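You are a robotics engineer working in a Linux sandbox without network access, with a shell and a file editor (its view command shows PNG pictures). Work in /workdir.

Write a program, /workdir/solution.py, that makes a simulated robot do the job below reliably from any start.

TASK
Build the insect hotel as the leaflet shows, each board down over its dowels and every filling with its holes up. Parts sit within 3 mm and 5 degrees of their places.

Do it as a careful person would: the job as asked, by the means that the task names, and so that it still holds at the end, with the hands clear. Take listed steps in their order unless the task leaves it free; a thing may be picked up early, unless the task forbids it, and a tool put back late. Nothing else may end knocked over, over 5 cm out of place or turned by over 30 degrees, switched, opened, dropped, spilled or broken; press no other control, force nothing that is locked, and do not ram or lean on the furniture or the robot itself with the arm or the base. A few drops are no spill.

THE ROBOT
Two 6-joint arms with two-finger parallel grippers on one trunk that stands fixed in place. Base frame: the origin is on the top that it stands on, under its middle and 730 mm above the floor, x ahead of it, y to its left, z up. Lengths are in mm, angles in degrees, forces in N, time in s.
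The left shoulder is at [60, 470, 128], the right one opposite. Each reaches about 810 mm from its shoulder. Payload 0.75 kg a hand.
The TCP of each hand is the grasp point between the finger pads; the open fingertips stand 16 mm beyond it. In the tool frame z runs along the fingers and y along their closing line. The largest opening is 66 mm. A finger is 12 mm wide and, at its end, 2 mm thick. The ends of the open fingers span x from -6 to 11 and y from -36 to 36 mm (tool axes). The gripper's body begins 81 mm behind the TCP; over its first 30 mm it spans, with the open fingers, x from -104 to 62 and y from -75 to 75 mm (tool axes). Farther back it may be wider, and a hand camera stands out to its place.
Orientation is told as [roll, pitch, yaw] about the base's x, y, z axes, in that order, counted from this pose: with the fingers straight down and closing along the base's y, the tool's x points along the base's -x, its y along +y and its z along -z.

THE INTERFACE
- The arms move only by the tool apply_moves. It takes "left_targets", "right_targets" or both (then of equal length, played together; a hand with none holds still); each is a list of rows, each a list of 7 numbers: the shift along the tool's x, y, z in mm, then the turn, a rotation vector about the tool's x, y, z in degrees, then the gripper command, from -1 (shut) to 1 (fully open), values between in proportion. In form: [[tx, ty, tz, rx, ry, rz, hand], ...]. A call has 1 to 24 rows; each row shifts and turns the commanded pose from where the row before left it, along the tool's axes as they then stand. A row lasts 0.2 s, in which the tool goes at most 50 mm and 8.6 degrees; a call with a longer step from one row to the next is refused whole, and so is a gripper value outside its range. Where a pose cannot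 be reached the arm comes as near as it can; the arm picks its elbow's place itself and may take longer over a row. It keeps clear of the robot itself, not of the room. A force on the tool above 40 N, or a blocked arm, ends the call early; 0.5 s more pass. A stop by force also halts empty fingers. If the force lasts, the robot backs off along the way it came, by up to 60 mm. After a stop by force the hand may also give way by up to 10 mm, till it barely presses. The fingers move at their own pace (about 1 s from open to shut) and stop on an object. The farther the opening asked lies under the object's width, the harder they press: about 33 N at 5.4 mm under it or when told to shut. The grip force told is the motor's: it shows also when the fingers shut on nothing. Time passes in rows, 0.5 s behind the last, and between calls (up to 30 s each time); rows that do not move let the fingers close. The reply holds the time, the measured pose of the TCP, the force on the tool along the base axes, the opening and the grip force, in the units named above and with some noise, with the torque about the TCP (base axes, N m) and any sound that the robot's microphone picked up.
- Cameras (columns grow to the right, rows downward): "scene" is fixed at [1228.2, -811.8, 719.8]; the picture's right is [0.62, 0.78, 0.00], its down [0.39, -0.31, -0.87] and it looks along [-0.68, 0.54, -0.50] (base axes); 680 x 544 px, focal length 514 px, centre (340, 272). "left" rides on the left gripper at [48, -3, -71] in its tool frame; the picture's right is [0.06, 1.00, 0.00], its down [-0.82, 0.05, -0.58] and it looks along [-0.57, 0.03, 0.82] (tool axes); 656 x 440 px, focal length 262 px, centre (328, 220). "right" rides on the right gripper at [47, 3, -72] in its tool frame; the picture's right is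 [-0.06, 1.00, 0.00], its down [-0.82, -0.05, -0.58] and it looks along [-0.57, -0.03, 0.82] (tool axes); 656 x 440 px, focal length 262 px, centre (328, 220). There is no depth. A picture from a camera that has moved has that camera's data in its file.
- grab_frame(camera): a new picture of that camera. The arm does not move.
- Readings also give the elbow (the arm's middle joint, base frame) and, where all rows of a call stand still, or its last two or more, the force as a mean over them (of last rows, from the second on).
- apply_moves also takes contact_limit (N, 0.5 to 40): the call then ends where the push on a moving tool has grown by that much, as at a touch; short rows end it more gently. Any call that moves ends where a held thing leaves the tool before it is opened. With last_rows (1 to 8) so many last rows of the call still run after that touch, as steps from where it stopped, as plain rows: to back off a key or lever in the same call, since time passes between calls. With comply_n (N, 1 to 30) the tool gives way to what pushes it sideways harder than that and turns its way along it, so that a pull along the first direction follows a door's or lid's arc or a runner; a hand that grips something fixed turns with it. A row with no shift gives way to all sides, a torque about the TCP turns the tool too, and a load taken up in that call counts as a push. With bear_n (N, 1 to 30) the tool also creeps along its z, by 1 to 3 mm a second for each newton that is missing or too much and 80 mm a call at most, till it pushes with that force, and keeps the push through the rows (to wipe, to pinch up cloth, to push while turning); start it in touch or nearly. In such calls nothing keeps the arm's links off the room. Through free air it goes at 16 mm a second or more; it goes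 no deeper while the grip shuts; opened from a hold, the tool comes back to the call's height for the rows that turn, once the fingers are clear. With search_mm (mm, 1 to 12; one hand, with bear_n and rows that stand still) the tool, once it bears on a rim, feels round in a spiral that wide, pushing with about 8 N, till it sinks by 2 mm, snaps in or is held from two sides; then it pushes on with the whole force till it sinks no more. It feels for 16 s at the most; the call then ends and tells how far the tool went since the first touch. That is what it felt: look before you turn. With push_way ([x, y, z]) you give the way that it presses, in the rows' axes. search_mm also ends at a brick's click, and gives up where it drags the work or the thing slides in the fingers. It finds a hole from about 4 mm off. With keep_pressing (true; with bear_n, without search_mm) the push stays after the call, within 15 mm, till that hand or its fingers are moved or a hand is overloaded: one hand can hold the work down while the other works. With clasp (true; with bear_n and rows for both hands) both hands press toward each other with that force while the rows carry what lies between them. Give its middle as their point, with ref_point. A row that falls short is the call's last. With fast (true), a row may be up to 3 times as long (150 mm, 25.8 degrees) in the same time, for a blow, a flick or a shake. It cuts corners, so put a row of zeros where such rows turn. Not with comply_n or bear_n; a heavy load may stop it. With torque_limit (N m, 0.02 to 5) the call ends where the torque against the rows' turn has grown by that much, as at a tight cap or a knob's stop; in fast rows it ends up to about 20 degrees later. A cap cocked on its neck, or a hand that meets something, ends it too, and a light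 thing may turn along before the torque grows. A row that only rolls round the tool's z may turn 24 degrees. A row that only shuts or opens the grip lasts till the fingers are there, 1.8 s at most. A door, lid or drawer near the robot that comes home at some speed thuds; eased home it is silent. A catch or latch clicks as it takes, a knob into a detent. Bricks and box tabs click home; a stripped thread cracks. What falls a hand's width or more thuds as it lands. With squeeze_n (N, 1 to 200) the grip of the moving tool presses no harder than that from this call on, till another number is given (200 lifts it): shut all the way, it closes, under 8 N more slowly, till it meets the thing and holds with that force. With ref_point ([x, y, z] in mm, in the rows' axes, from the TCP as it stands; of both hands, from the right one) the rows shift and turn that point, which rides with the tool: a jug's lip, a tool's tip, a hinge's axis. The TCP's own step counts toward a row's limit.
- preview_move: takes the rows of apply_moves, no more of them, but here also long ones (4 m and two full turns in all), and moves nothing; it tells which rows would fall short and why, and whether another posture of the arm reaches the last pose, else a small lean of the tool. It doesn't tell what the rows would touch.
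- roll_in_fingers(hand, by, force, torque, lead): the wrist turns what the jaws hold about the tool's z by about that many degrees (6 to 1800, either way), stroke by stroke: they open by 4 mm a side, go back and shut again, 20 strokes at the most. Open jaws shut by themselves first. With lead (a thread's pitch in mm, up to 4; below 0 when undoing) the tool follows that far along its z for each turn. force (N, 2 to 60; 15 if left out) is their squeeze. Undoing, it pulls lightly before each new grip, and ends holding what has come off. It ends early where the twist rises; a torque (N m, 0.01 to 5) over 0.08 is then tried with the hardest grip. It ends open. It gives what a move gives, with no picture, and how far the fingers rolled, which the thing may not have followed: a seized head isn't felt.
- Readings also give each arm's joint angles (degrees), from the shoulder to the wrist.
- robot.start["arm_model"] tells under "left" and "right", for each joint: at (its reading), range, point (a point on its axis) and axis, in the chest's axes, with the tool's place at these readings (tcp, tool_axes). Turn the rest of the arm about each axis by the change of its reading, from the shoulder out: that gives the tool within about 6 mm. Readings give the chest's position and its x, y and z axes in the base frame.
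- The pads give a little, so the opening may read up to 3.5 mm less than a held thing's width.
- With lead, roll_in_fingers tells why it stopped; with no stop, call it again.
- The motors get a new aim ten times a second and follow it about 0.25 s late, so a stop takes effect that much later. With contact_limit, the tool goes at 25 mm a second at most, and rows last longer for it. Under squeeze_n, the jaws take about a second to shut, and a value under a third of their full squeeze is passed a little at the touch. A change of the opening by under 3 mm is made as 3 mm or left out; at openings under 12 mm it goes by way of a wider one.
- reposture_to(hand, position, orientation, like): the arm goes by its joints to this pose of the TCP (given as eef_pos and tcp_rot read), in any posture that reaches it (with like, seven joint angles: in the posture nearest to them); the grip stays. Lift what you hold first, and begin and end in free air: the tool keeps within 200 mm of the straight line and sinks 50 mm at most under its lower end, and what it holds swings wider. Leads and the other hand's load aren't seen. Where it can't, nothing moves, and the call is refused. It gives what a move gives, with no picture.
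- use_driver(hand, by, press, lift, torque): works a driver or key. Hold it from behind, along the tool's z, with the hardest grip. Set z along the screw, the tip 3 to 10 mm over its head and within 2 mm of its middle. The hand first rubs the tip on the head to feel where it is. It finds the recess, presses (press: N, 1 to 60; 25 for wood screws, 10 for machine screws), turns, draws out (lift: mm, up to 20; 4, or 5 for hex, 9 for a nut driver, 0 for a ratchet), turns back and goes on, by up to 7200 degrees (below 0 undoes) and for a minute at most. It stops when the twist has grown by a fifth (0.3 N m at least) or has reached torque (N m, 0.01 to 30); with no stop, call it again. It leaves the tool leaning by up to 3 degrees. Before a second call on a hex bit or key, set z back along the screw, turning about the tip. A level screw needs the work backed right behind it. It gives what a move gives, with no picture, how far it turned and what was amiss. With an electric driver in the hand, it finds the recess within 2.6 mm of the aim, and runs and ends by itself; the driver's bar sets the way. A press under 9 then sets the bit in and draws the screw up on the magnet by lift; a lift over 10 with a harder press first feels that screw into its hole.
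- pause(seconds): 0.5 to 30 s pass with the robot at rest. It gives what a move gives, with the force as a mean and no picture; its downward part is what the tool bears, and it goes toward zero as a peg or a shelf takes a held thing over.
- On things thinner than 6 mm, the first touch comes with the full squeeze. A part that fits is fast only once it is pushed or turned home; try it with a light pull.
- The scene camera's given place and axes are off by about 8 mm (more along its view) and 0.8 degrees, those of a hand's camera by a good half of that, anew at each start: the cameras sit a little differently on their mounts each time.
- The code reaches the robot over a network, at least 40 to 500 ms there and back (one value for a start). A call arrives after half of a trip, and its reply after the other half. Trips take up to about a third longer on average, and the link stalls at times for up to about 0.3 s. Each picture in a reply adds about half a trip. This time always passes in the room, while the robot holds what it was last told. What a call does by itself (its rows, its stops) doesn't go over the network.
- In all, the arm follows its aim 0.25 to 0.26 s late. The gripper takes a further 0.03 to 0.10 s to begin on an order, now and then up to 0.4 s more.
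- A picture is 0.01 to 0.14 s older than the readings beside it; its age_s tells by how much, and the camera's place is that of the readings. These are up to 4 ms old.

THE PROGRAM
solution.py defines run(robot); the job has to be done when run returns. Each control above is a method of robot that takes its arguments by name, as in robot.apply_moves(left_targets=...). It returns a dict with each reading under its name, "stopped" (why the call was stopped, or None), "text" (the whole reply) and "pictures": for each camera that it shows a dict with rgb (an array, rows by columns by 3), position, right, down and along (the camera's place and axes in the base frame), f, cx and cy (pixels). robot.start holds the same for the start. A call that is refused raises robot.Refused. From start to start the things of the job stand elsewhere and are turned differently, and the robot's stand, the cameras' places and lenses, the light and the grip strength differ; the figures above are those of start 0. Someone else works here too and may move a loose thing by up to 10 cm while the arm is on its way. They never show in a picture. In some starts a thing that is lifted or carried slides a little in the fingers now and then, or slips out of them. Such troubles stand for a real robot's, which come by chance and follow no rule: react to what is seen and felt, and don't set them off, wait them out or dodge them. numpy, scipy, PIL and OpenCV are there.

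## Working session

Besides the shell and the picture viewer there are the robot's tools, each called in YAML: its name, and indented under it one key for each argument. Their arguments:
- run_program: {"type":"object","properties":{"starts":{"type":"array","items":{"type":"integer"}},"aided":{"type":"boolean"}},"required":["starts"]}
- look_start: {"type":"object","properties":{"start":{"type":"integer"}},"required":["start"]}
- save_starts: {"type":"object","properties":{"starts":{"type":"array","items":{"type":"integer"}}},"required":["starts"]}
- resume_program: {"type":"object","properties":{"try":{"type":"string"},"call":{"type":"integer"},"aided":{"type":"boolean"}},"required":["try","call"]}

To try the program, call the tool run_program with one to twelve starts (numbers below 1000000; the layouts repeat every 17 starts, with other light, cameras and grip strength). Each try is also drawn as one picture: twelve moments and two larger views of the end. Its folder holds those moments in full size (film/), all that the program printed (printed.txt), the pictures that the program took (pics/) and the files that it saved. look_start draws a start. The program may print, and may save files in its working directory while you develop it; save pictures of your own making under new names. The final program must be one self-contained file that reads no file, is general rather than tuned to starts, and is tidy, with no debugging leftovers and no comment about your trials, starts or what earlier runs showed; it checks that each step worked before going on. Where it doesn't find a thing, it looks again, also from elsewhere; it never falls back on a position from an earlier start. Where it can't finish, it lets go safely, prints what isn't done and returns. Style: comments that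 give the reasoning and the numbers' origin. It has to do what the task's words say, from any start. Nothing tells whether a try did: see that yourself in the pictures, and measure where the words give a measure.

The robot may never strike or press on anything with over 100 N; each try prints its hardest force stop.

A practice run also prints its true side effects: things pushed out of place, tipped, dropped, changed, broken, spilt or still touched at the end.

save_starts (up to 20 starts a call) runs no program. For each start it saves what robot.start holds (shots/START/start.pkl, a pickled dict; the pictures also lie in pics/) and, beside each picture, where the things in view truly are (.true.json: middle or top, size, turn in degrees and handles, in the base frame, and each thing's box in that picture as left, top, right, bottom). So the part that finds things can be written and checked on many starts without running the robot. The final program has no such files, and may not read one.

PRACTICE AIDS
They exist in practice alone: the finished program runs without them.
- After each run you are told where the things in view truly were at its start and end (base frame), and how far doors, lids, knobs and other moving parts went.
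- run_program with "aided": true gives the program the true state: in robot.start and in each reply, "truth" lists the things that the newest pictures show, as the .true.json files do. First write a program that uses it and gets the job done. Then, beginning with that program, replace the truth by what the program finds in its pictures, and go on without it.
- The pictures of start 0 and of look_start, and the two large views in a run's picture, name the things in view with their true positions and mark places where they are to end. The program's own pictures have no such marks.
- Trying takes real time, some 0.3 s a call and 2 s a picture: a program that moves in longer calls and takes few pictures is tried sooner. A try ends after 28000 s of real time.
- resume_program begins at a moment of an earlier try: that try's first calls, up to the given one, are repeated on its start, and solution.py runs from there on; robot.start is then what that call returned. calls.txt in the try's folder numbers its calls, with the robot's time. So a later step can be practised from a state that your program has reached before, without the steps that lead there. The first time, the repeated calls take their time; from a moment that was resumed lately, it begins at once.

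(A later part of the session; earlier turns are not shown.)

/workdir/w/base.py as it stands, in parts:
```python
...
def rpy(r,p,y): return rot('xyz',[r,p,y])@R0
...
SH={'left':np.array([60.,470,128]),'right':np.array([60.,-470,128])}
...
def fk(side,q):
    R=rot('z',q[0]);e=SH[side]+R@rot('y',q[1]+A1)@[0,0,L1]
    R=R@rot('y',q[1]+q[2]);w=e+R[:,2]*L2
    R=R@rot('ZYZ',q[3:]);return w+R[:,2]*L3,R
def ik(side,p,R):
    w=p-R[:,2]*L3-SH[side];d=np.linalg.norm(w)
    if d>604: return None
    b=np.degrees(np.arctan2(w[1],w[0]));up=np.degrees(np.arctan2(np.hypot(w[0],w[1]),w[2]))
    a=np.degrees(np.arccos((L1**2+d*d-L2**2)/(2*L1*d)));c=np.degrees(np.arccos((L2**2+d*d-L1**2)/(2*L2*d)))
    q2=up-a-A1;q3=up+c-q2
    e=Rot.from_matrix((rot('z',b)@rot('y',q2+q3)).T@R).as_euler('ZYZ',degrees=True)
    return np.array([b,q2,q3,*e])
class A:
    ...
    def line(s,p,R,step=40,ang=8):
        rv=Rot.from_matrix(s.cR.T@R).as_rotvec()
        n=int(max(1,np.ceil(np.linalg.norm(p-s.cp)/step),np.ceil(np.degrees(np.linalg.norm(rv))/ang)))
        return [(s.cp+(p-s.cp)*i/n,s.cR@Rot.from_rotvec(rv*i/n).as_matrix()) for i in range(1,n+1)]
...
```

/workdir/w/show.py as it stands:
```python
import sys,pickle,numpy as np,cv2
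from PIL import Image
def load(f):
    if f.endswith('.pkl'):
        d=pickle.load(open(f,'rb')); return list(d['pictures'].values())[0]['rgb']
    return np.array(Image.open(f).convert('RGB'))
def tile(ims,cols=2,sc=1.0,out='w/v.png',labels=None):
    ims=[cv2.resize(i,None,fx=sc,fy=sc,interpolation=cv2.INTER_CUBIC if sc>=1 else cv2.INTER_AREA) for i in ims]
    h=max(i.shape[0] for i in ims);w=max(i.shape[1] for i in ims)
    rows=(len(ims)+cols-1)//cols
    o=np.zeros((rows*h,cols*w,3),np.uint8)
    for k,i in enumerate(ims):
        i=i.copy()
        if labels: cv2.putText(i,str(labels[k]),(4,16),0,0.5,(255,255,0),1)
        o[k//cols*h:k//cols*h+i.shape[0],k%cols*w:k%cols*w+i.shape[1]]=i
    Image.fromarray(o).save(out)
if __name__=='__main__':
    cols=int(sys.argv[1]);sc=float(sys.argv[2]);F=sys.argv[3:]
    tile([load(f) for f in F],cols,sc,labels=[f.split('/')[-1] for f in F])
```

View /workdir/w/v.png

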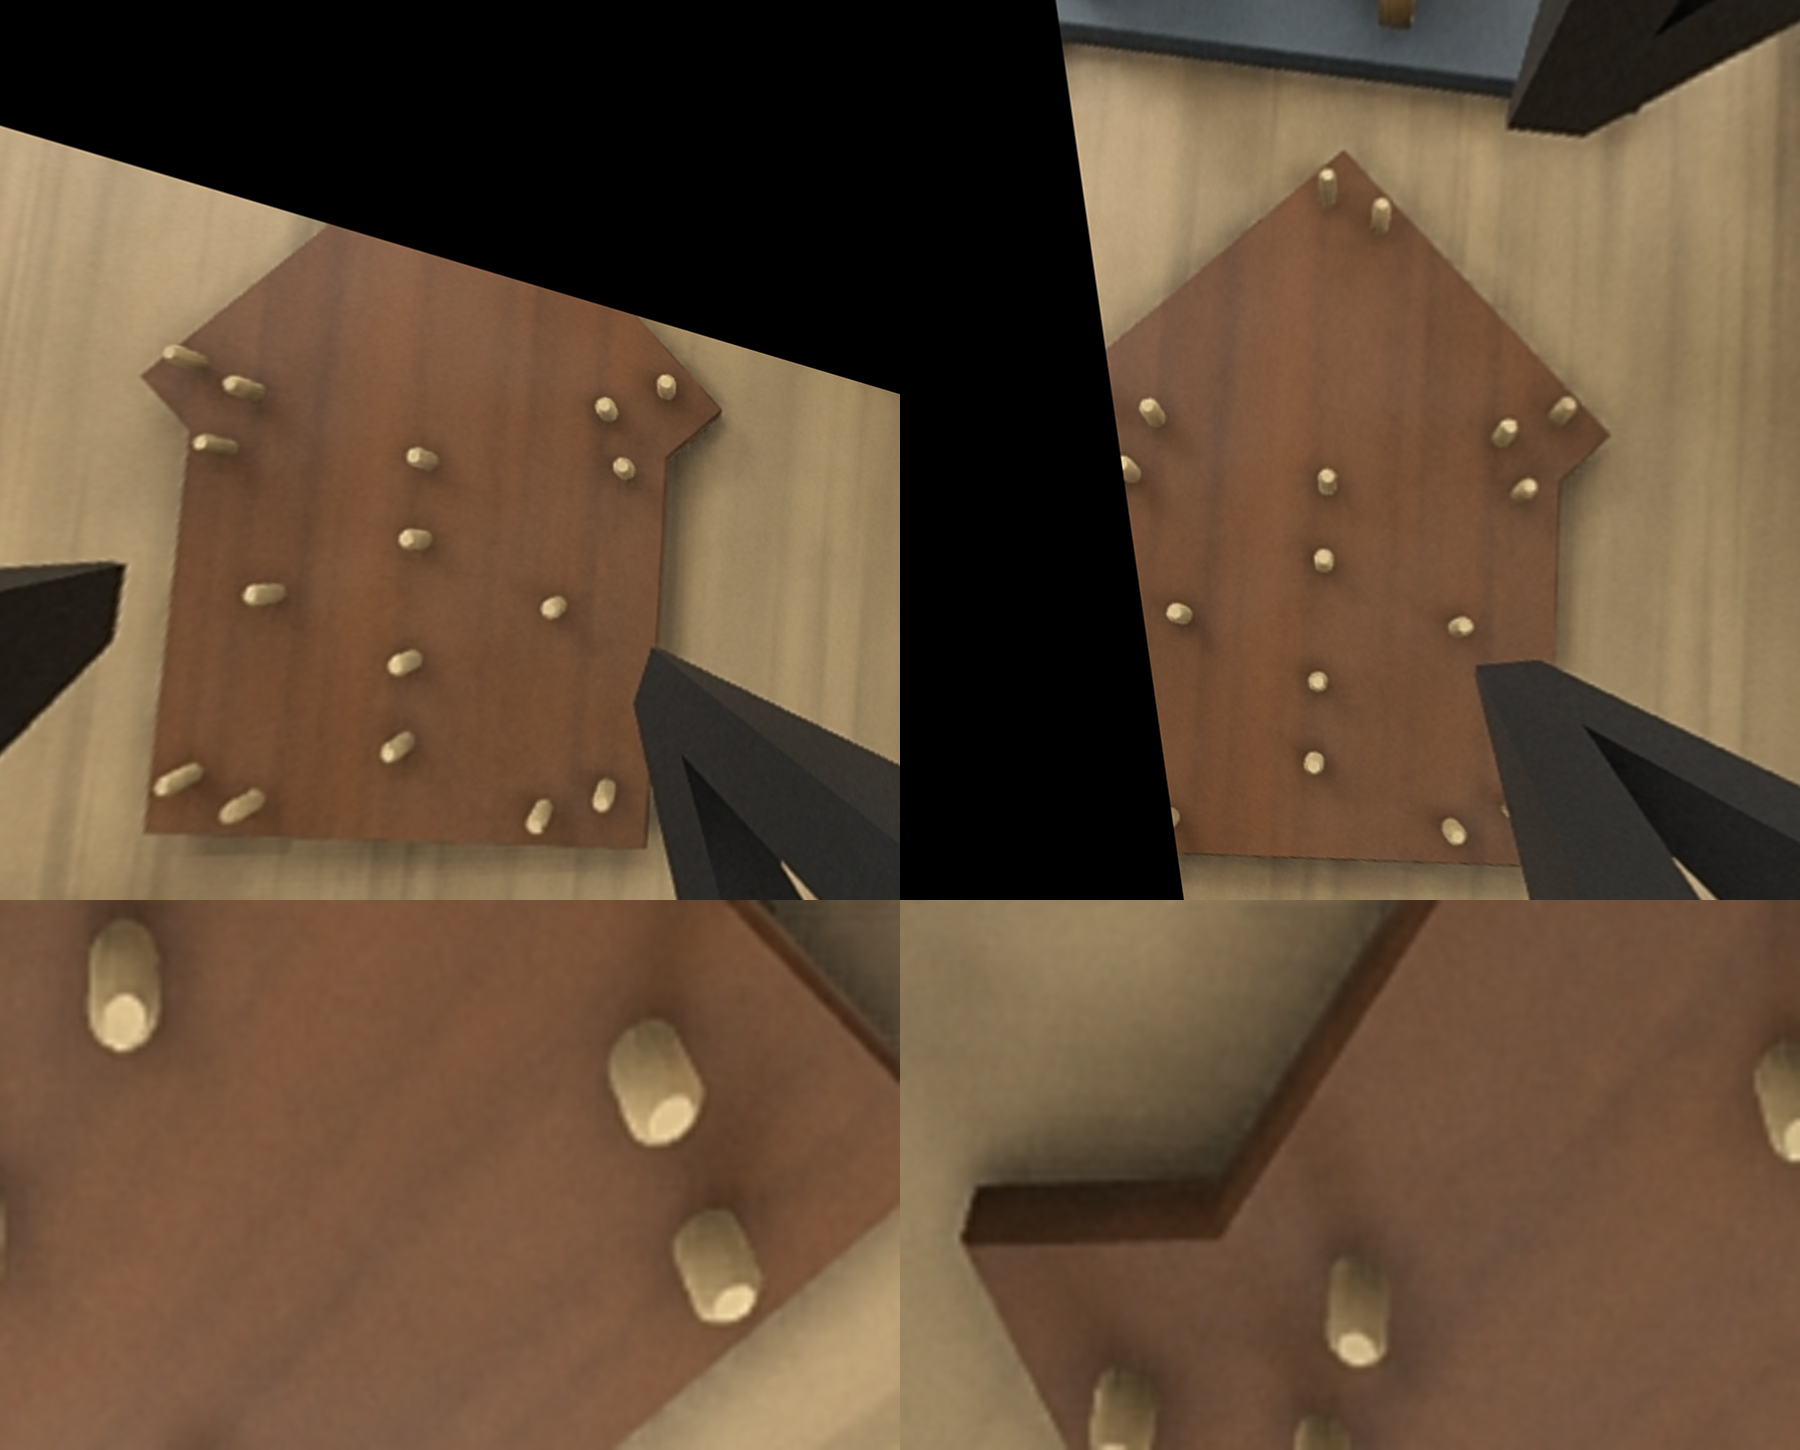

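```bash
cd /workdir; mkdir -p src; cat > src/10_geom.py <<'E'
import cv2
import numpy as np
from scipy.spatial import ConvexHull
from scipy.spatial.transform import Rotation

# ---------------------------------------------------------------------------------------------
# Poses are 4 x 4 matrices; lengths are in mm and angles in degrees.
# ---------------------------------------------------------------------------------------------

X, Y, Z = np.eye(3)
inv = np.linalg.inv
norm = np.linalg.norm


def rot(axes, angles):
    return Rotation.from_euler(axes, angles, degrees=True).as_matrix()


def turn(vector):
    return Rotation.from_rotvec(np.asarray(vector, float), degrees=True).as_matrix()


def turn_of(R):
    return Rotation.from_matrix(R[:3, :3]).as_rotvec(degrees=True)


def pose(p=(0, 0, 0), R=np.eye(3)):
    T = np.eye(4)
    T[:3, :3], T[:3, 3] = R, p
    return T


def flat(x, y, yaw, z=0.0):
    return pose((x, y, z), rot('z', yaw))


def place(T, points):
    return np.asarray(points, float) @ T[:3, :3].T + T[:3, 3]


def shifted(T, step):
    return pose(T[:3, 3] + step, T[:3, :3])


def twisted(T, twist, about=None):
    """T shifted by twist[:3] and turned by twist[3:] about a point, all in base axes."""
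    about = T[:3, 3] if about is None else about
    R = turn(twist[3:])
    return pose(about + twist[:3] + R @ (T[:3, 3] - about), R @ T[:3, :3])


def twist_to(A, B):
    return np.r_[B[:3, 3] - A[:3, 3], turn_of(B[:3, :3] @ A[:3, :3].T)]


def bearing(v):
    return np.degrees(np.arctan2(v[1], v[0]))


def wrap(angle, period=360.0):
    return (angle + period / 2) % period - period / 2


def unit(v):
    v = np.asarray(v, float)
    return v / np.maximum(norm(v, axis=-1, keepdims=True), 1e-9)

E
cat > w/vis0.py <<'E'
exec(open('src/10_geom.py').read())
PAINT={'table':(190,163,118),'back':(128,82,60),'pine':(220,190,135),'finger':(45,44,44),'mat':(95,108,118)}
def tint(rgb):
    l=np.log(np.asarray(rgb,np.float32)+6)
    return np.stack([l[...,0]-l[...,1],l[...,1]-l[...,2],0.3*l[...,1]],-1)
class Solid:
    def __init__(s,points,paint,step=4.0):
        h=ConvexHull(points);s.points=h.points[h.vertices];s.paint=paint
        _,i=np.unique(h.equations.round(4),axis=0,return_index=True);s.planes=h.equations[i]
        rows=[]
        for f,tri in enumerate(h.simplices):
            for k,g in enumerate(h.neighbors[f]):
                a,b=h.points[np.delete(tri,k)];n1,n2=h.equations[f,:3],h.equations[g,:3]
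                if g>f and n1@n2<0.9999:
                    n=max(1,round(norm(b-a)/step))
                    rows+=[(a+(b-a)*(j+.5)/n,unit(b-a),n1,n2) for j in range(n)]
        s.edges=np.array(rows)
def prism(outline,z0,z1,paint,step=4.): return Solid([(x,y,z) for x,y in outline for z in (z0,z1)],paint,step)
def lathe(x,y,profile,paint,n=12,step=4.):
    a=np.arange(n)*2*np.pi/n
    return Solid([(x+r*np.cos(t),y+r*np.sin(t),z) for r,z in profile for t in a],paint,step)
class View:
    def __init__(s,pic):
        s.rgb=np.asarray(pic['rgb'],np.float32);s.f=pic['f'];s.c=np.array([pic['cx'],pic['cy']])-0.5
        R=Rotation.from_matrix(np.array([pic['right'],pic['down'],pic['along']]).T).as_matrix()
        s.T=pose(pic['position'],R);s.told=s.T.copy()
        g=cv2.blur(s.rgb,(3,3));s.hidden=cv2.dilate(cv2.morphologyEx(((g.max(2)<100)&(g.max(2)-g.min(2)<0.2*g.max(2)+3)).astype('u1'),cv2.MORPH_OPEN,np.ones((5,5))),np.ones((9,9)))>0
    def project(s,P):
        q=place(inv(s.T),P);return s.c+s.f*q[...,:2]/np.maximum(q[...,2:],1e-3),q[...,2]
    def rays(s,uv): return np.concatenate([(uv-s.c)/s.f,np.ones(uv.shape[:-1]+(1,))],-1)@s.T[:3,:3].T
def sample(img,uv):
    u=uv.astype(np.float32).reshape(-1,uv.shape[-2],2) if uv.ndim>2 else uv.astype(np.float32)[None]
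    return cv2.remap(img,u,None,cv2.INTER_LINEAR,borderMode=cv2.BORDER_REPLICATE).reshape(uv.shape[:-1]+img.shape[2:])
def cast(view,solids,T,uv):
    d=view.rays(uv);C=view.T[:3,3]
    t=np.where(d[:,2]<-1e-3,-C[2]/np.minimum(d[:,2],-1e-3),1e5);col=np.tile(tint(PAINT['table']),(len(d),1))
    for s in solids:
        n=s.planes[:,:3]@T[:3,:3].T;e=(C-T[:3,3])@n.T+s.planes[:,3];k=d@n.T
        tt=-e/np.where(abs(k)<1e-9,1e-9,k);tin=np.where(k<0,tt,-1e9);f=tin.argmax(1);tin=tin.max(1)
        hit=(tin<np.where(k>=0,tt,1e9).min(1))&(tin<t)&(tin>0)
        t[hit]=tin[hit];col[hit]=tint(PAINT[s.paint])+np.outer(0.3*0.4*(n[f[hit],2]-1),Z)
    return t,col
def marks(view,solids,T):
    E=np.concatenate([s.edges for s in solids]);idx=np.concatenate([[i]*len(s.edges) for i,s in enumerate(solids)])
    P=place(T,E[:,0]);D,n1,n2=(E[:,k]@T[:3,:3].T for k in(1,2,3));v=view.T[:3,3]-P
    f1,f2=(n1*v).sum(1)>0,(n2*v).sum(1)>0
    uv,z=view.project(P);h,w=view.hidden.shape
    ok=((f1!=f2)|(f1&f2&((n1*n2).sum(1)<0.7)))&(z>15)&(uv>3).all(1)&(uv<[w-4,h-4]).all(1)
    k=np.flatnonzero(ok);k=k[~view.hidden[uv[k,1].astype(int),uv[k,0].astype(int)]]
    e=unit(view.project(P[k]+0.1*D[k])[0]-uv[k]);n=e[:,::-1]*[1,-1]
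    t=cast(view,solids,T,uv[k])[0];c=cast(view,solids,T,uv[k]+1.5*n)[1]-cast(view,solids,T,uv[k]-1.5*n)[1]
    g=(t>z[k]-0.7)&(norm(c,axis=1)>0.06);k=k[g]
    return E[k,0],uv[k],n[g],c[g],idx[k]
def measure(view,uv,n,c,R):
    t=np.arange(-R-2,R+2.01,0.5);e=n[:,::-1]*[1,-1]
    pr=sum(sample(view.rgb,uv[:,None]+t[None,:,None]*n[:,None]+a*e[:,None]) for a in(-1,0,1))/3
    l=tint(pr);d=l[:,8:]-l[:,:-8];g=norm(pr[:,5:-3]-pr[:,3:-5],axis=2);t=t[4:-4]
    cos=(unit(d)*unit(c)[:,None]).sum(2);size=norm(d,axis=2)/norm(c,axis=1)[:,None]
    peak=np.zeros_like(g,bool);peak[:,1:-1]=(g[:,1:-1]>=g[:,2:])&(g[:,1:-1]>=g[:,:-2])
    sc=peak*np.sqrt(g)*np.clip(cos,0,1)**2*np.minimum(size,1)*np.exp(-0.5*(t/R)**2)
    j=np.clip(sc.argmax(1),1,len(t)-2);i=np.arange(len(j))
    a,b,cc=g[i,j-1],g[i,j],g[i,j+1]
    return t[j]+0.25*(cc-a)/np.maximum(2*b-a-cc,1e-3),sc[i,j]>1.0
E
cat > w/t5.py <<'E'
import sys,pickle; sys.path.insert(0,'w')
from show import tile
exec(open('w/vis0.py').read())
np.set_printoptions(suppress=True,precision=2,linewidth=160)
from scipy.optimize import least_squares
DW=np.array([(-66,19.5),(-66,127.5),(66,19.5),(66,127.5),(-48,14),(48,14),(-48,80),(48,80),(0,33.5),(0,60.5),(0,99.5),(0,126.5),(-60,146),(60,146),(-79,155),(-4,230),(14,220),(79,155)])-[0,123]
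G=np.array([80,98,130-123,148-123,3,1.9,21.,24,12])
def model(DW,G):
    w,e,yn,ye,r,rt,zc,zt,th=G
    return [prism([(-w,-123),(w,-123),(w,yn),(-w,yn)],0,th,'back'),prism([(-w,yn),(w,yn),(e,ye),(0,123),(-e,ye)],0,th,'back')]+[lathe(x,y,[(r,th),(r,zc),(rt,zt)],'pine',step=3) for x,y in DW]
T=flat(498,23,-178);S=model(DW,G)
V=[View(pickle.load(open(f'runs/005_start0/c{k:02d}.pkl','rb'))['pictures']['left']) for k in range(30)]
def fitcam(v,S,Rs):
    for R in Rs:
        P,uv,n,c,idx=marks(v,S,T);o,ok=measure(v,uv,n,c,R);T0=v.T.copy();W=place(T,P[ok])
        def res(x):
            v.T=twisted(T0,x);return np.r_[((v.project(W)[0]-uv[ok])*n[ok]).sum(1)-o[ok],twist_to(v.told,v.T)/[8,8,8,4,4,4]]
        x=least_squares(res,np.zeros(6),loss='cauchy',f_scale=max(R/5,.5)).x;r=res(x)[:-6]
    return (abs(r)<1).sum()/len(P),np.median(abs(r))
for k,v in enumerate(V):
    print(k,np.round(fitcam(v,S,[30,30,20,12,8,5,3,3]),2),twist_to(v.told,v.T))
pickle.dump([v.T for v in V],open('w/camT.pk','wb'))
ims=[]
for v in (V[25],V[1]):
    im=cv2.resize(v.rgb.astype('u1'),None,fx=2.5,fy=2.5,interpolation=cv2.INTER_CUBIC)
    for u in marks(v,S,T)[1]: cv2.circle(im,tuple(((u+.5)*2.5).astype(int)),1,(0,255,255),-1)
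    ims.append(im[:700,300:1300])
tile(ims,2,1)
E
time python3 w/t5.py
```

```text
0 [0.68 0.47] [-2.29  0.31  3.3  -3.31  1.43  2.46]
1 [0.5 0.5] [-1.91  1.37  3.57 -3.43  1.27  3.78]
2 [0.56 0.43] [-3.   -1.46  2.21 -3.46  1.64  4.14]
3 [0.56 0.54] [-0.79  3.4   5.17 -3.69  1.13  3.33]
4 [0.66 0.47] [-2.49  1.46  4.29 -3.57  1.84  2.88]
5 [0.53 0.46] [-2.8   1.81  3.75 -3.54  1.14  4.17]
6 [0.63 0.5 ] [-3.12 -1.17  4.83 -3.16  1.25  3.67]
7 [0.18 0.53] [ -8.42  49.3  -16.64 -11.62  -1.91  -0.  ]
8 [0.71 0.53] [-1.29  0.09  5.37 -3.11  1.28  3.95]
9 [0.6  0.47] [-2.68 -0.41  1.5  -3.56  1.39  3.71]
10 [0.71 0.47] [-3.68 -0.62 -1.66 -3.39  1.27  2.26]
11 [0.66 0.47] [-2.15 -0.04  3.61 -2.89  1.71  2.47]
12 [0.57 0.49] [-4.35 -2.02  2.95 -3.2   1.58  4.2 ]
13 [0.67 0.45] [-1.63  1.94  2.03 -3.28  3.03  2.57]
14 [0.54 0.53] [ 0.84  2.57  6.35 -3.04  1.35  4.48]
15 [0.67 0.51] [-2.89  1.    4.33 -3.32  2.3   2.8 ]
16 [0.51 0.48] [-3.37  1.53  1.7  -3.53  2.03  3.69]
17 [0.59 0.47] [-3.59 -1.54  2.88 -3.12  1.08  4.13]
18 [0.63 0.39] [-4.79 -2.16  0.31 -3.31  1.62  3.58]
19 [0.64 0.41] [-3.34  0.32 -1.39 -3.59  1.38  2.76]
20 [0.59 0.54] [-4.44 -2.46  2.19 -2.77  0.88  3.55]
21 [0.69 0.5 ] [-0.33  1.52  7.55 -3.36  1.42  3.78]
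22 [0.61 0.4 ] [-5.27 -0.96 -1.96 -3.43  1.61  3.38]
23 [0.67 0.5 ] [-4.49 -1.3   0.44 -3.09  1.26  2.68]
24 [0.68 0.53] [-3.22  0.24  1.33 -3.14  1.2   2.42]
25 [0.64 0.65] [-2.36 -0.35  5.08 -3.13  1.74  2.93]
26 [0.72 0.47] [-2.92 -0.57 -0.78 -3.35  1.35  2.26]
27 [0.62 0.51] [-4.19 -1.72  0.19 -3.11  1.58  3.65]
28 [0.72 0.53] [-4.02 -2.38  3.76 -2.81  1.3   2.67]
29 [0.52 0.54] [-4.51 -0.45  2.06 -3.13  1.4   3.45]
real	0m9.048s
user	0m8.821s
sys	0m0.276s
```

View /workdir/w/v.png

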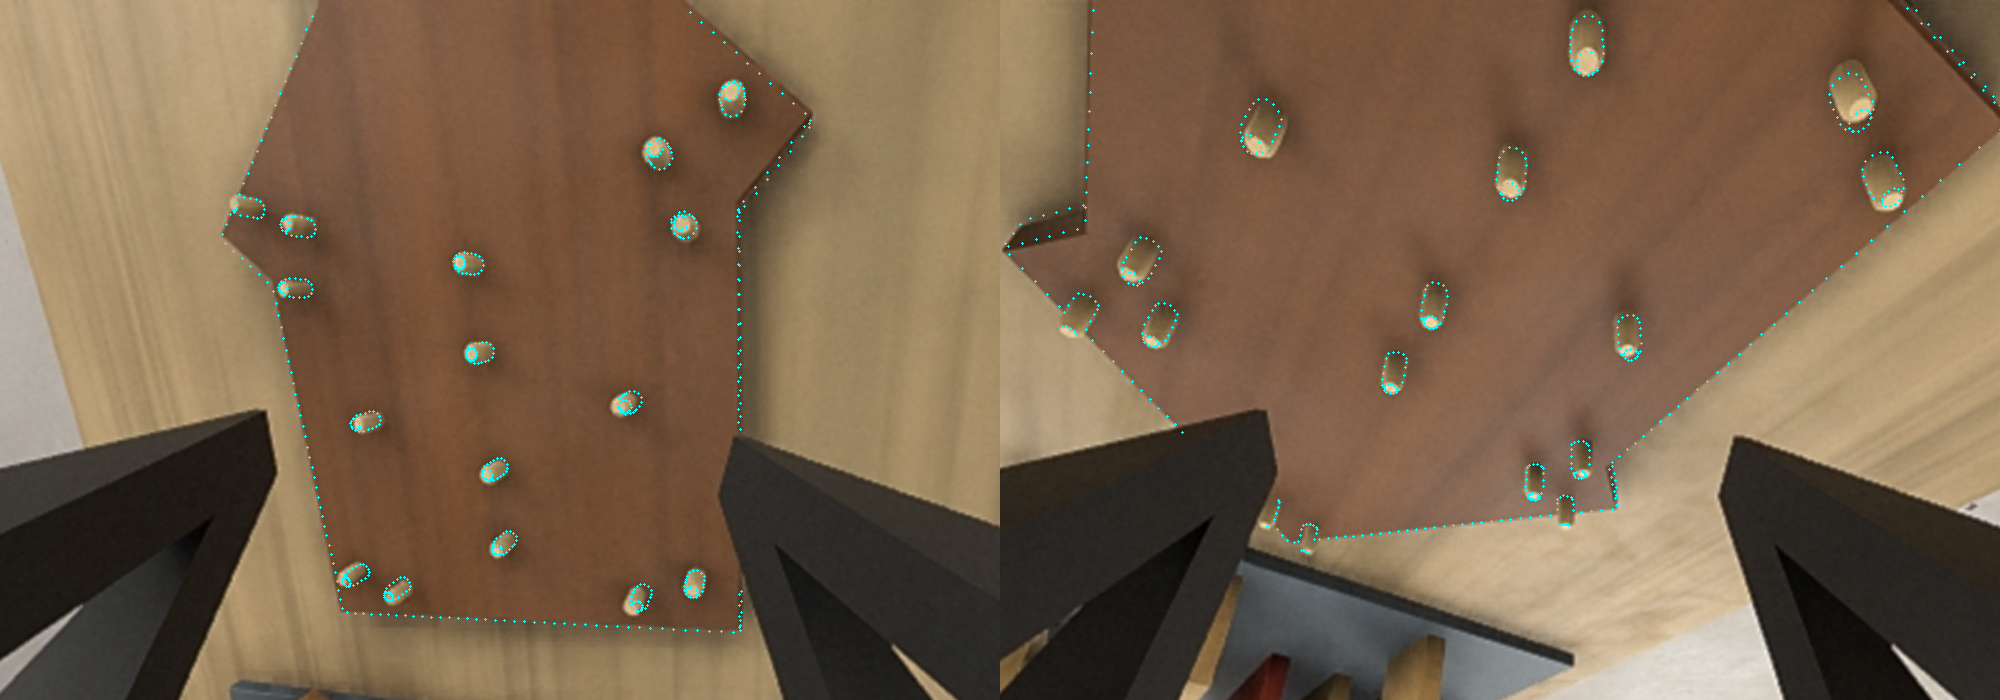

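```bash
cd /workdir; cat > w/t6.py <<'E'
src=open('w/t5.py').read().split('for k,v in enumerate(V):')[0];exec(src)
for v,t in zip(V,pickle.load(open('w/camT.pk','rb'))): v.T=t
V[7].T=twisted(V[7].told,np.array([-3,0,2,-3.4,1.3,3.3]));print(fitcam(V[7],S,[10,8,5,3]))
def warp(P,idx,DW0,G0,DW1,G1):
    P=P.copy();d=idx>=2;k=idx[d]-2
    loc=P[d,:2]-DW0[k];z=P[d,2];zs0=G0[[8,6,7]];zs1=G1[[8,6,7]]
    s=np.interp(z,zs0,G1[[4,4,5]])/np.interp(z,zs0,G0[[4,4,5]])
    P[d]=np.c_[DW1[k]+loc*s[:,None],np.interp(z,zs0,zs1)]
    o=~d;y=P[o,1];ys0=[-123,G0[2],G0[3],123];ys1=[-123,G1[2],G1[3],123]
    hw=lambda G:[G[0],G[0],G[1],1e-6]
    P[o]=np.c_[P[o,0]*np.interp(y,ys0,hw(G1))/np.interp(y,ys0,hw(G0)),np.interp(y,ys0,ys1),P[o,2]*G1[8]/G0[8]]
    return P
for it in range(7):
    R=[5,4,3,2,2,2,2][it];n0=36+9+3;N=n0+6*len(V);H=np.eye(N)*1e-3;b=np.zeros(N);allr=[]
    for k,v in enumerate(V):
        P,uv,n,c,idx=marks(v,S,T);o,ok=measure(v,uv,n,c,R);T0=v.T.copy()
        def res(x):
            v.T=twisted(T0,x[n0:]);u=v.project(place(T,warp(P[ok],idx[ok],DW,G,DW+x[:36].reshape(-1,2),G+x[36:45])))[0]
            rr=((u-v.c)**2).sum(1,keepdims=True)/v.f**2
            u=u+(u-v.c)*(x[45]*0.01*rr)+x[46:48]
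            return ((u-uv[ok])*n[ok]).sum(1)-o[ok]
        x=np.zeros(n0+6);r=res(x);J=np.array([(res(x+1e-3*e)-r)/1e-3 for e in np.eye(n0+6)]).T;v.T=T0
        w=1/(1+(r/(R/4))**2);ii=np.r_[np.arange(n0),n0+6*k+np.arange(6)]
        H[np.ix_(ii,ii)]+=J.T@(J*w[:,None]);b[ii]-=J.T@(w*r);allr+=list(r)
    if it<6: H[45:48,45:48]+=np.eye(3)*1e9
    x=np.linalg.solve(H,b)
    print(it,np.median(np.abs(allr)),x[45:48])
    if it==6: break
    DW=DW+x[:36].reshape(-1,2);G=G+x[36:45];S=model(DW,G)
    for k,v in enumerate(V): v.T=twisted(v.T,x[n0+6*k:n0+6*k+6])
print(G);print(DW.reshape(-1,4))
pickle.dump([v.T for v in V],open('w/camT2.pk','wb'))
for a,b in DW.reshape(-1,2,2): print((a+b)/2,norm(a-b).round(2),bearing(b-a).round(2))
E
time python3 w/t6.py
```

```text
(np.float64(0.5966542750929368), np.float64(0.4671088390991142))
0 0.5224916152656078 [ 0. -0.  0.]
1 0.2173401415348053 [ 0. -0.  0.]
2 0.165311798453331 [ 0. -0.  0.]
3 0.14491406083106995 [ 0. -0.  0.]
4 0.13160590082406998 [ 0. -0.  0.]
5 0.12576860934495926 [ 0. -0.  0.]
6 0.12381034344434738 [ 0.05 -0.1  -0.06]
[79.6  97.85  7.25 24.74  3.11  1.95 21.85 24.35 12.34]
[[ -66.41 -103.71  -66.39    2.06]
 [  65.97 -103.97   66.1     1.75]
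 [ -46.33 -111.08   45.9  -111.29]
 [ -46.3   -44.89   45.98  -45.05]
 [  -0.2   -91.32   -0.17  -64.85]
 [  -0.13  -25.1    -0.1     1.38]
 [ -59.38   21.59   59.12   21.35]
 [ -79.04   30.48   -4.95  104.3 ]
 [  13.82   95.22   78.69   30.15]]
[-66.4  -50.83] 105.77 89.99
[ 66.04 -51.11] 105.72 89.93
[  -0.21 -111.19] 92.23 -0.13
[ -0.16 -44.97] 92.28 -0.1
[ -0.18 -78.08] 26.47 89.95
[ -0.11 -11.86] 26.49 89.94
[-0.13 21.47] 118.5 -0.11
[-42.    67.39] 104.59 44.9
[46.25 62.68] 91.87 -45.09
real	0m7.410s
user	0m12.749s
sys	0m0.130s
```

```bash
cd /workdir
cat > w/t7.py <<'E'
import sys,pickle; sys.path.insert(0,'w')
exec(open('w/vis0.py').read())
import base
from scipy.optimize import least_squares
TC=pickle.load(open('w/camT2.pk','rb'))
D=[]
for k in range(30):
    last,r,qc=pickle.load(open(f'runs/005_start0/d{k:02d}.pk','rb'))
    v=View(r['pictures']['left'])
    Tt=pose(last['left_eef_pos'],base.rpy(*last['left_tcp_rot']))
    c=inv(Tt)@v.told
    if k==0: C0=c
    Tt=v.told@inv(C0)
    q=base.ik('left',Tt[:3,3],Tt[:3,:3]);C=TC[k].copy();C[:3,3]=(C[:3,3]-[498,23,0])/1.0035+[498,23,0]
    D.append((q,C,qc,Tt))
    if k<3: print(c[:3,3],turn_of(c))
def model(q,x,mode):
    dq=x[:6].copy()
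    p,R=base.fk('left',q);w=p-R[:,2]*200-base.SH['left'];rad=rot('z',q[0])[:,0]
    e=306*np.sin(np.radians(q[1]+11.3))
    if mode>0:
        dq[1]+=x[12]*(w@rad+e)/800;dq[2]+=x[13]*(w@rad-e+50*R[:,2]@rad)/300;dq[4]+=x[14]*(R[:,2]@rad);dq[3]+=x[15]*(R[:,2]@rot('z',q[0])[:,1])
    p,R=base.fk('left',q+dq)
    return twisted(pose(p,R),np.r_[x[16:19],0,0,0])@pose(x[6:9],turn(x[9:12]))@C0
for mode in (0,1):
    def res(x): return np.r_[np.concatenate([twist_to(model(q,x,mode),C)*[1,1,1,3,3,3] for q,C,_,_ in D]),x[:6]/3,x[6:9]/4,x[9:12]/.5,x[12:16]/2,x[16:19]/1]
    x=least_squares(res,np.zeros(19)).x;print(x);r=res(x)[:180].reshape(-1,6)/[1,1,1,3,3,3];print(r.std(0))
B=rot('z',-45)
for (q,C,qc,_),e in zip(D,r): print(q.round(0),(q-qc).round(1),(e[:3]@B).round(1),(e[3:]@B).round(2))
E
python3 w/t7.py
```

```text
[ 47.83  -1.39 -70.47] [-28.12 -26.48  83.84]
[ 46.41  -2.76 -70.9 ] [-28.13 -26.43  83.6 ]
[ 47.79  -3.47 -70.79] [-28.05 -26.42  83.81]
[ 1.12 -0.78  0.51 -3.75 -1.48 -1.47 -0.45  2.61  1.95 -0.11 -0.01 -0.04 -0.    0.    0.   -0.   -4.39  3.75 -1.89]
[0.46 0.7  0.64 0.12 0.11 0.09]
[ 1.11 -1.32 -0.41 -3.74 -1.31 -1.48 -0.43  2.62  2.31 -0.11 -0.01 -0.04  0.42  1.09 -0.57 -0.28 -3.89  3.39 -2.03]
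[0.47 0.72 0.48 0.17 0.12 0.09]
[-43.  35.  52.  -4.  77. 111.] [-0.1 -0.5  0.4  0.8 -0.3 -0.2] [-1.3  0.5 -0.3] [-0.12 -0.26  0.16]
[-39.  34.  66.  -8.  62.  28.] [-0.4  2.2 -0.7  0.7  0.3  0.1] [-0.   0.5 -0.1] [-0.05 -0.01 -0.07]
[-49.  20.  90.   8.  43.  -1.] [-0.2  2.  -0.5  0.8  0.3 -0.4] [1.3 0.1 0.7] [ 0.05  0.19 -0.05]
[-34.  22.  78. -16.  55.  96.] [-0.3 -0.8  0.8  0.6 -0.9  0. ] [ 0.   0.4 -0.5] [-0.14  0.03  0.02]
[-50.  34.  61.   6.  62. -90.] [ 0.   0.  -0.2  0.5 -0.3  0.1] [-0.9 -0.2  0.1] [ 0.1  -0.15  0.01]
[-39.  17.  92. -14.  45.  90.] [-0.3  1.7 -0.2  0.9 -0.3 -0.4] [ 0.5 -0.5 -0.2] [-0.06  0.07 -0.06]
[-41.  27.  69. -13.  63.  -7.] [-0.1 -0.5  0.5  0.6 -0.8  0.1] [ 0.   0.8 -0.2] [-0.09 -0.13 -0.17]
[-33.  32.  57. -13.  74.  78.] [-0.2 -0.8  0.9  0.3 -0.8 -0. ] [-0.7  0.5 -0.9] [-0.2  -0.12  0.15]
[-44.  28.  75. -15.  53. -67.] [ 0.2  2.1 -0.5  0.5 -0.4  0.4] [-0.5 -0.4 -0.4] [ 0.08 -0.19 -0.08]
[-43.  26.  74.  -9.  61.  32.] [-0.4  1.7  0.6  0.6 -0.8 -0.2] [ 0.5  0.3 -0.2] [-0.16  0.04  0.1 ]
[-50.  40.  43.   8.  86.  54.] [-0.1 -0.6  0.9  0.6 -0.8 -0.6] [-1.4  0.3 -0.8] [-0.22 -0.35  0.08]
[-48.  40.  47.   3.  87. -20.] [-0.4  2.1 -0.3  0.7 -0.4 -0. ] [-0.1  0.1 -0.1] [-0.04 -0.18  0.03]
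[-47.  22.  85.   7.  47.  -5.] [-0.5  1.9 -0.3  1.  -0.1 -0.7] [ 0.7 -0.6  0.8] [-0.01  0.36  0.08]
[ -62.   32.   70.   30.   59. -140.] [ 0.  -0.3  0.6  1.3 -0.8 -0.7] [ 0.3 -0.5  0.6] [ 0.14  0.17 -0.1 ]
[-33.  24.  88. -33.  50. -16.] [-0.3  2.  -0.6  0.6 -0.4 -0.1] [-0.1  0.1 -0.2] [-0.25  0.14 -0.07]
[ -54.   27.   73.   15.   59. -126.] [ 0.2 -0.3  0.6  0.8 -1.1 -0.2] [-0.5 -0.5  0.4] [ 0.02 -0.06 -0.1 ]
[-51.  20.  91.  16.  46.  13.] [-0.4  1.9 -0.2  0.9 -0.2 -0.8] [ 0.8 -0.6  1. ] [0.14 0.32 0.04]
[-45.  25.  79.  -5.  53.  -9.] [-0.5 -0.5  0.6  0.9 -1.  -0.2] [ 0.   0.3 -0.2] [ 0.07  0.02 -0.17]
[-51.  21.  78.   8.  60.  12.] [-0.2  1.7  0.2  0.8 -0.8 -0.6] [ 0.9 -0.4  0.2] [0.03 0.11 0.04]
[-48.  35.  57.  10.  72.  46.] [-0.6 -0.5  0.6  0.8 -0.6 -0.8] [-0.8  0.  -0.4] [-0.07 -0.18  0.08]
[-46.  36.  58.  -3.  70. -26.] [-0.4 -0.1 -0.8  0.7 -0.1  0.1] [-0.1  0.2 -0.1] [ 0.02 -0.07 -0.06]
[-38.  22.  82. -18.  54. -59.] [-0.4  2.  -0.6  0.7 -0.1 -0. ] [-0.4  0.3 -0.3] [-0.05 -0.21 -0.13]
[-54.  20.  82.  17.  61.  25.] [-0.3  1.8  0.8  1.  -0.6 -1.1] [ 0.7 -0.8  0.5] [0.13 0.04 0.08]
[-49.  35.  50.   8.  82.  -0.] [-0.6 -0.4  0.5  0.9 -0.6  0.1] [-0.7  0.3 -0.5] [-0.04 -0.13  0.03]
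[-46.  45.  36.   2.  85. -11.] [-0.5  0.  -0.4  0.7 -0.2  0. ] [-1.5  0.4 -0.4] [ 0.02 -0.13  0.09]
[ -48.   26.   73.    5.   59. -126.] [ 0.   1.9 -0.1  0.8 -0.3  0.1] [-0.3 -0.7 -0.1] [ 0.15 -0.19 -0.09]
[-49.  39.  45.   7.  82.  60.] [-0.1 -0.7  1.   0.6 -0.8 -0.4] [-1.2  0.6 -0.6] [-0.15 -0.3   0.06]
[-53.  30.  73.  18.  56. -10.] [-0.1  2.  -0.   1.  -0.5 -0.4] [ 0.4 -0.5  0.8] [0.17 0.17 0.05]
[-46.  33.  56.  -0.  71. 131.] [-0.4 -0.9  1.3  1.2 -1.1 -0.6] [-1.1 -0.  -0.4] [-0.02 -0.26  0.12]
[-48.  22.  81.   9.  55.  88.] [ 0.   1.4  0.7  0.6 -0.9 -0. ] [ 0.3 -0.4 -0.4] [-0.02 -0.12 -0.06]
```

```bash
cd /workdir; python3 - <<'E'
s=open('w/t7.py').read()
s=s.replace("    if k==0: C0=c\n","    if k==0:\n        st=pickle.load(open('shots/0/start.pkl','rb'));m=st['arm_model']['left'];C0=inv(pose(np.array(m['tcp'])+[0,0,128],Rotation.from_matrix(np.array(m['tool_axes']).T).as_matrix()))@View(st['pictures']['left']).told\n")
s=s.replace("if k<3: print(c[:3,3],turn_of(c))","print(twist_to(C0,c).round(1),end=' ') if k<12 else 0")
s=s.replace("x[16:19]/1]","x[16:19]/10]").replace("for (q,C,qc,_),e in zip(D,r)","for (q,C,qc,_),e in list(zip(D,r))[:14]")
s+='''
for n in [0,1,2,3,4]:
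  st=pickle.load(open(f'shots/{n}/start.pkl','rb'))
  for sd in ('left','right'):
    m=st['arm_model'][sd];c=inv(pose(np.array(m['tcp'])+[0,0,128],Rotation.from_matrix(np.array(m['tool_axes']).T).as_matrix()))@View(st['pictures'][sd]).told
    print(n,sd,c[:3,3],Rotation.from_matrix(c[:3,:3]).as_euler('ZXZ',degrees=True))
'''
open('w/t7.py','w').write(s)
E
python3 w/t7.py
```

```text
[ 0.9  2.3  0.7 -0.1 -0.   0.2] [-0.5  0.9  0.2 -0.   0.  -0.1] [ 0.9  0.2  0.3 -0.   0.1  0.1] [ 0.9  1.8  0.6  0.1 -0.1  0.1] [ 0.5 -0.3  0.5 -0.   0.  -0.1] [ 0.9  2.   0.6 -0.  -0.   0.1] [-0.2  0.5  0.5  0.   0.1 -0.2] [ 0.5  1.9  0.4 -0.   0.   0.1] [-0.2 -0.   0.2  0.1  0.1 -0.1] [-0.3  1.7 -0.   0.1  0.   0.4] [ 0.   1.9  0.2  0.   0.1 -0. ] [-0.2  0.5 -0.1  0.1  0.  -0.2] [ 1.28 -0.02 -0.51 -3.81 -1.27 -1.31 -0.42  2.63  2.46 -0.1   0.04 -0.04 -0.   -0.    0.    0.   -8.1   5.39 -0.38]
[0.37 0.35 0.47 0.12 0.11 0.1 ]
[ 1.29  0.06 -0.79 -3.81 -1.38 -1.3  -0.41  2.62  2.58 -0.09  0.04 -0.04 -0.04  0.21  0.34  0.03 -8.36  5.54 -0.12]
[0.36 0.34 0.47 0.12 0.11 0.1 ]
[-43.  36.  51.  -4.  78. 111.] [-0.   0.2 -0.8  0.8  0.1 -0.1] [-0.5  0.6 -0.1] [-0.14 -0.08  0.21]
[-38.  34.  66.  -8.  61.  28.] [-0.2  2.3 -0.7  0.6  0.2  0.5] [0.4 0.1 0.1] [-0.03  0.08 -0.05]
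[-49.  20.  90.   8.  42.  -0.] [ 0.1  2.  -0.3  0.7  0.1  0. ] [0.8 0.3 0.6] [-0.02  0.01 -0.11]
[-34.  22.  78. -16.  55.  96.] [-0.2 -0.4  0.1  0.6 -0.7  0.2] [-0.1  0.1 -0.7] [-0.11  0.04  0.09]
[-50.  34.  62.   6.  61. -90.] [-0.  -0.4  0.7  0.6 -0.8  0.1] [-0.3 -0.2  0.3] [ 0.11 -0.1  -0.02]
[-39.  17.  91. -14.  45.  90.] [-0.2  2.  -0.8  0.8 -0.1 -0.1] [-0.1 -0.6 -0.3] [-0.03 -0.03 -0.02]
[-41.  27.  70. -13.  63.  -7.] [ 0.1 -0.7  1.   0.6 -1.1  0.5] [ 0.1  0.5 -0.4] [-0.01 -0.05 -0.12]
[-33.  33.  56. -13.  74.  78.] [-0.1 -0.3  0.2  0.2 -0.5  0.2] [ 0.1 -0.1 -0.8] [-0.21  0.05  0.21]
[-44.  28.  76. -15.  53. -67.] [ 0.1  1.8  0.3  0.5 -0.8  0.7] [-0.4 -0.5 -0.3] [ 0.19 -0.13 -0.04]
[-42.  26.  74.  -9.  61.  32.] [-0.1  1.8  0.6  0.5 -0.9  0.2] [ 0.3  0.3 -0.3] [-0.13  0.09  0.13]
[-49.  40.  42.   8.  86.  55.] [ 0.1 -0.2  0.2  0.6 -0.6 -0.2] [-0.4  0.5 -0.4] [-0.26 -0.17  0.09]
[-48.  39.  48.   3.  86. -19.] [-0.2  1.7  0.7  0.7 -1.   0.3] [0.6 0.1 0.4] [0.02 0.09 0.01]
[-47.  22.  85.   7.  47.  -4.] [-0.2  1.9 -0.   0.9 -0.4 -0.3] [ 0.4 -0.6  0.7] [-0.06  0.23  0.03]
[ -62.   32.   70.   30.   58. -140.] [-0.1 -0.3  1.1  1.4 -1.  -0.9] [ 0.4 -0.   0.9] [ 0.03  0.24 -0.21]
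0 left [ 46.91  -3.69 -71.12] [ -93.4    35.12 -179.97]
0 right [ 47.68   3.23 -72.4 ] [ -86.52   35.12 -179.97]
1 left [ 47.42  -3.77 -71.03] [-93.44  35.01 179.95]
1 right [ 47.22   3.08 -72.04] [-86.55  35.02 179.91]
2 left [ 47.88  -2.1  -71.3 ] [ -93.56   35.09 -179.91]
2 right [ 47.61   2.22 -72.24] [ -86.71   35.08 -179.93]
3 left [ 47.37  -1.6  -71.15] [ -93.42   35.13 -179.98]
3 right [ 48.06   2.45 -72.31] [ -86.57   35.12 -179.98]
4 left [ 46.64  -1.96 -70.83] [-93.33  35.02 179.95]
4 right [ 48.21   2.97 -72.23] [-86.45  35.   179.92]
```

```bash
cd /workdir
cat > w/t8.py <<'E'
import sys; sys.path.insert(0,'w')
from show import *
ims=[]
for f in ('runs/005_start0/c25.pkl','runs/004_start0/a3.pkl'):
    a=load(f)[150:];a=(255*(a/255.)**0.5).astype('u1');a=cv2.resize(a,None,fx=2.8,fy=2.8,interpolation=cv2.INTER_CUBIC)
    for u in range(0,656,50): cv2.line(a,(int((u+.5)*2.8),0),(int((u+.5)*2.8),12),(255,0,0),1);cv2.putText(a,str(u),(int(u*2.8),26),0,.5,(255,0,0))
    ims.append(a)
tile(ims,1,1)
E
python3 w/t8.py
```

```text
(no output)
```

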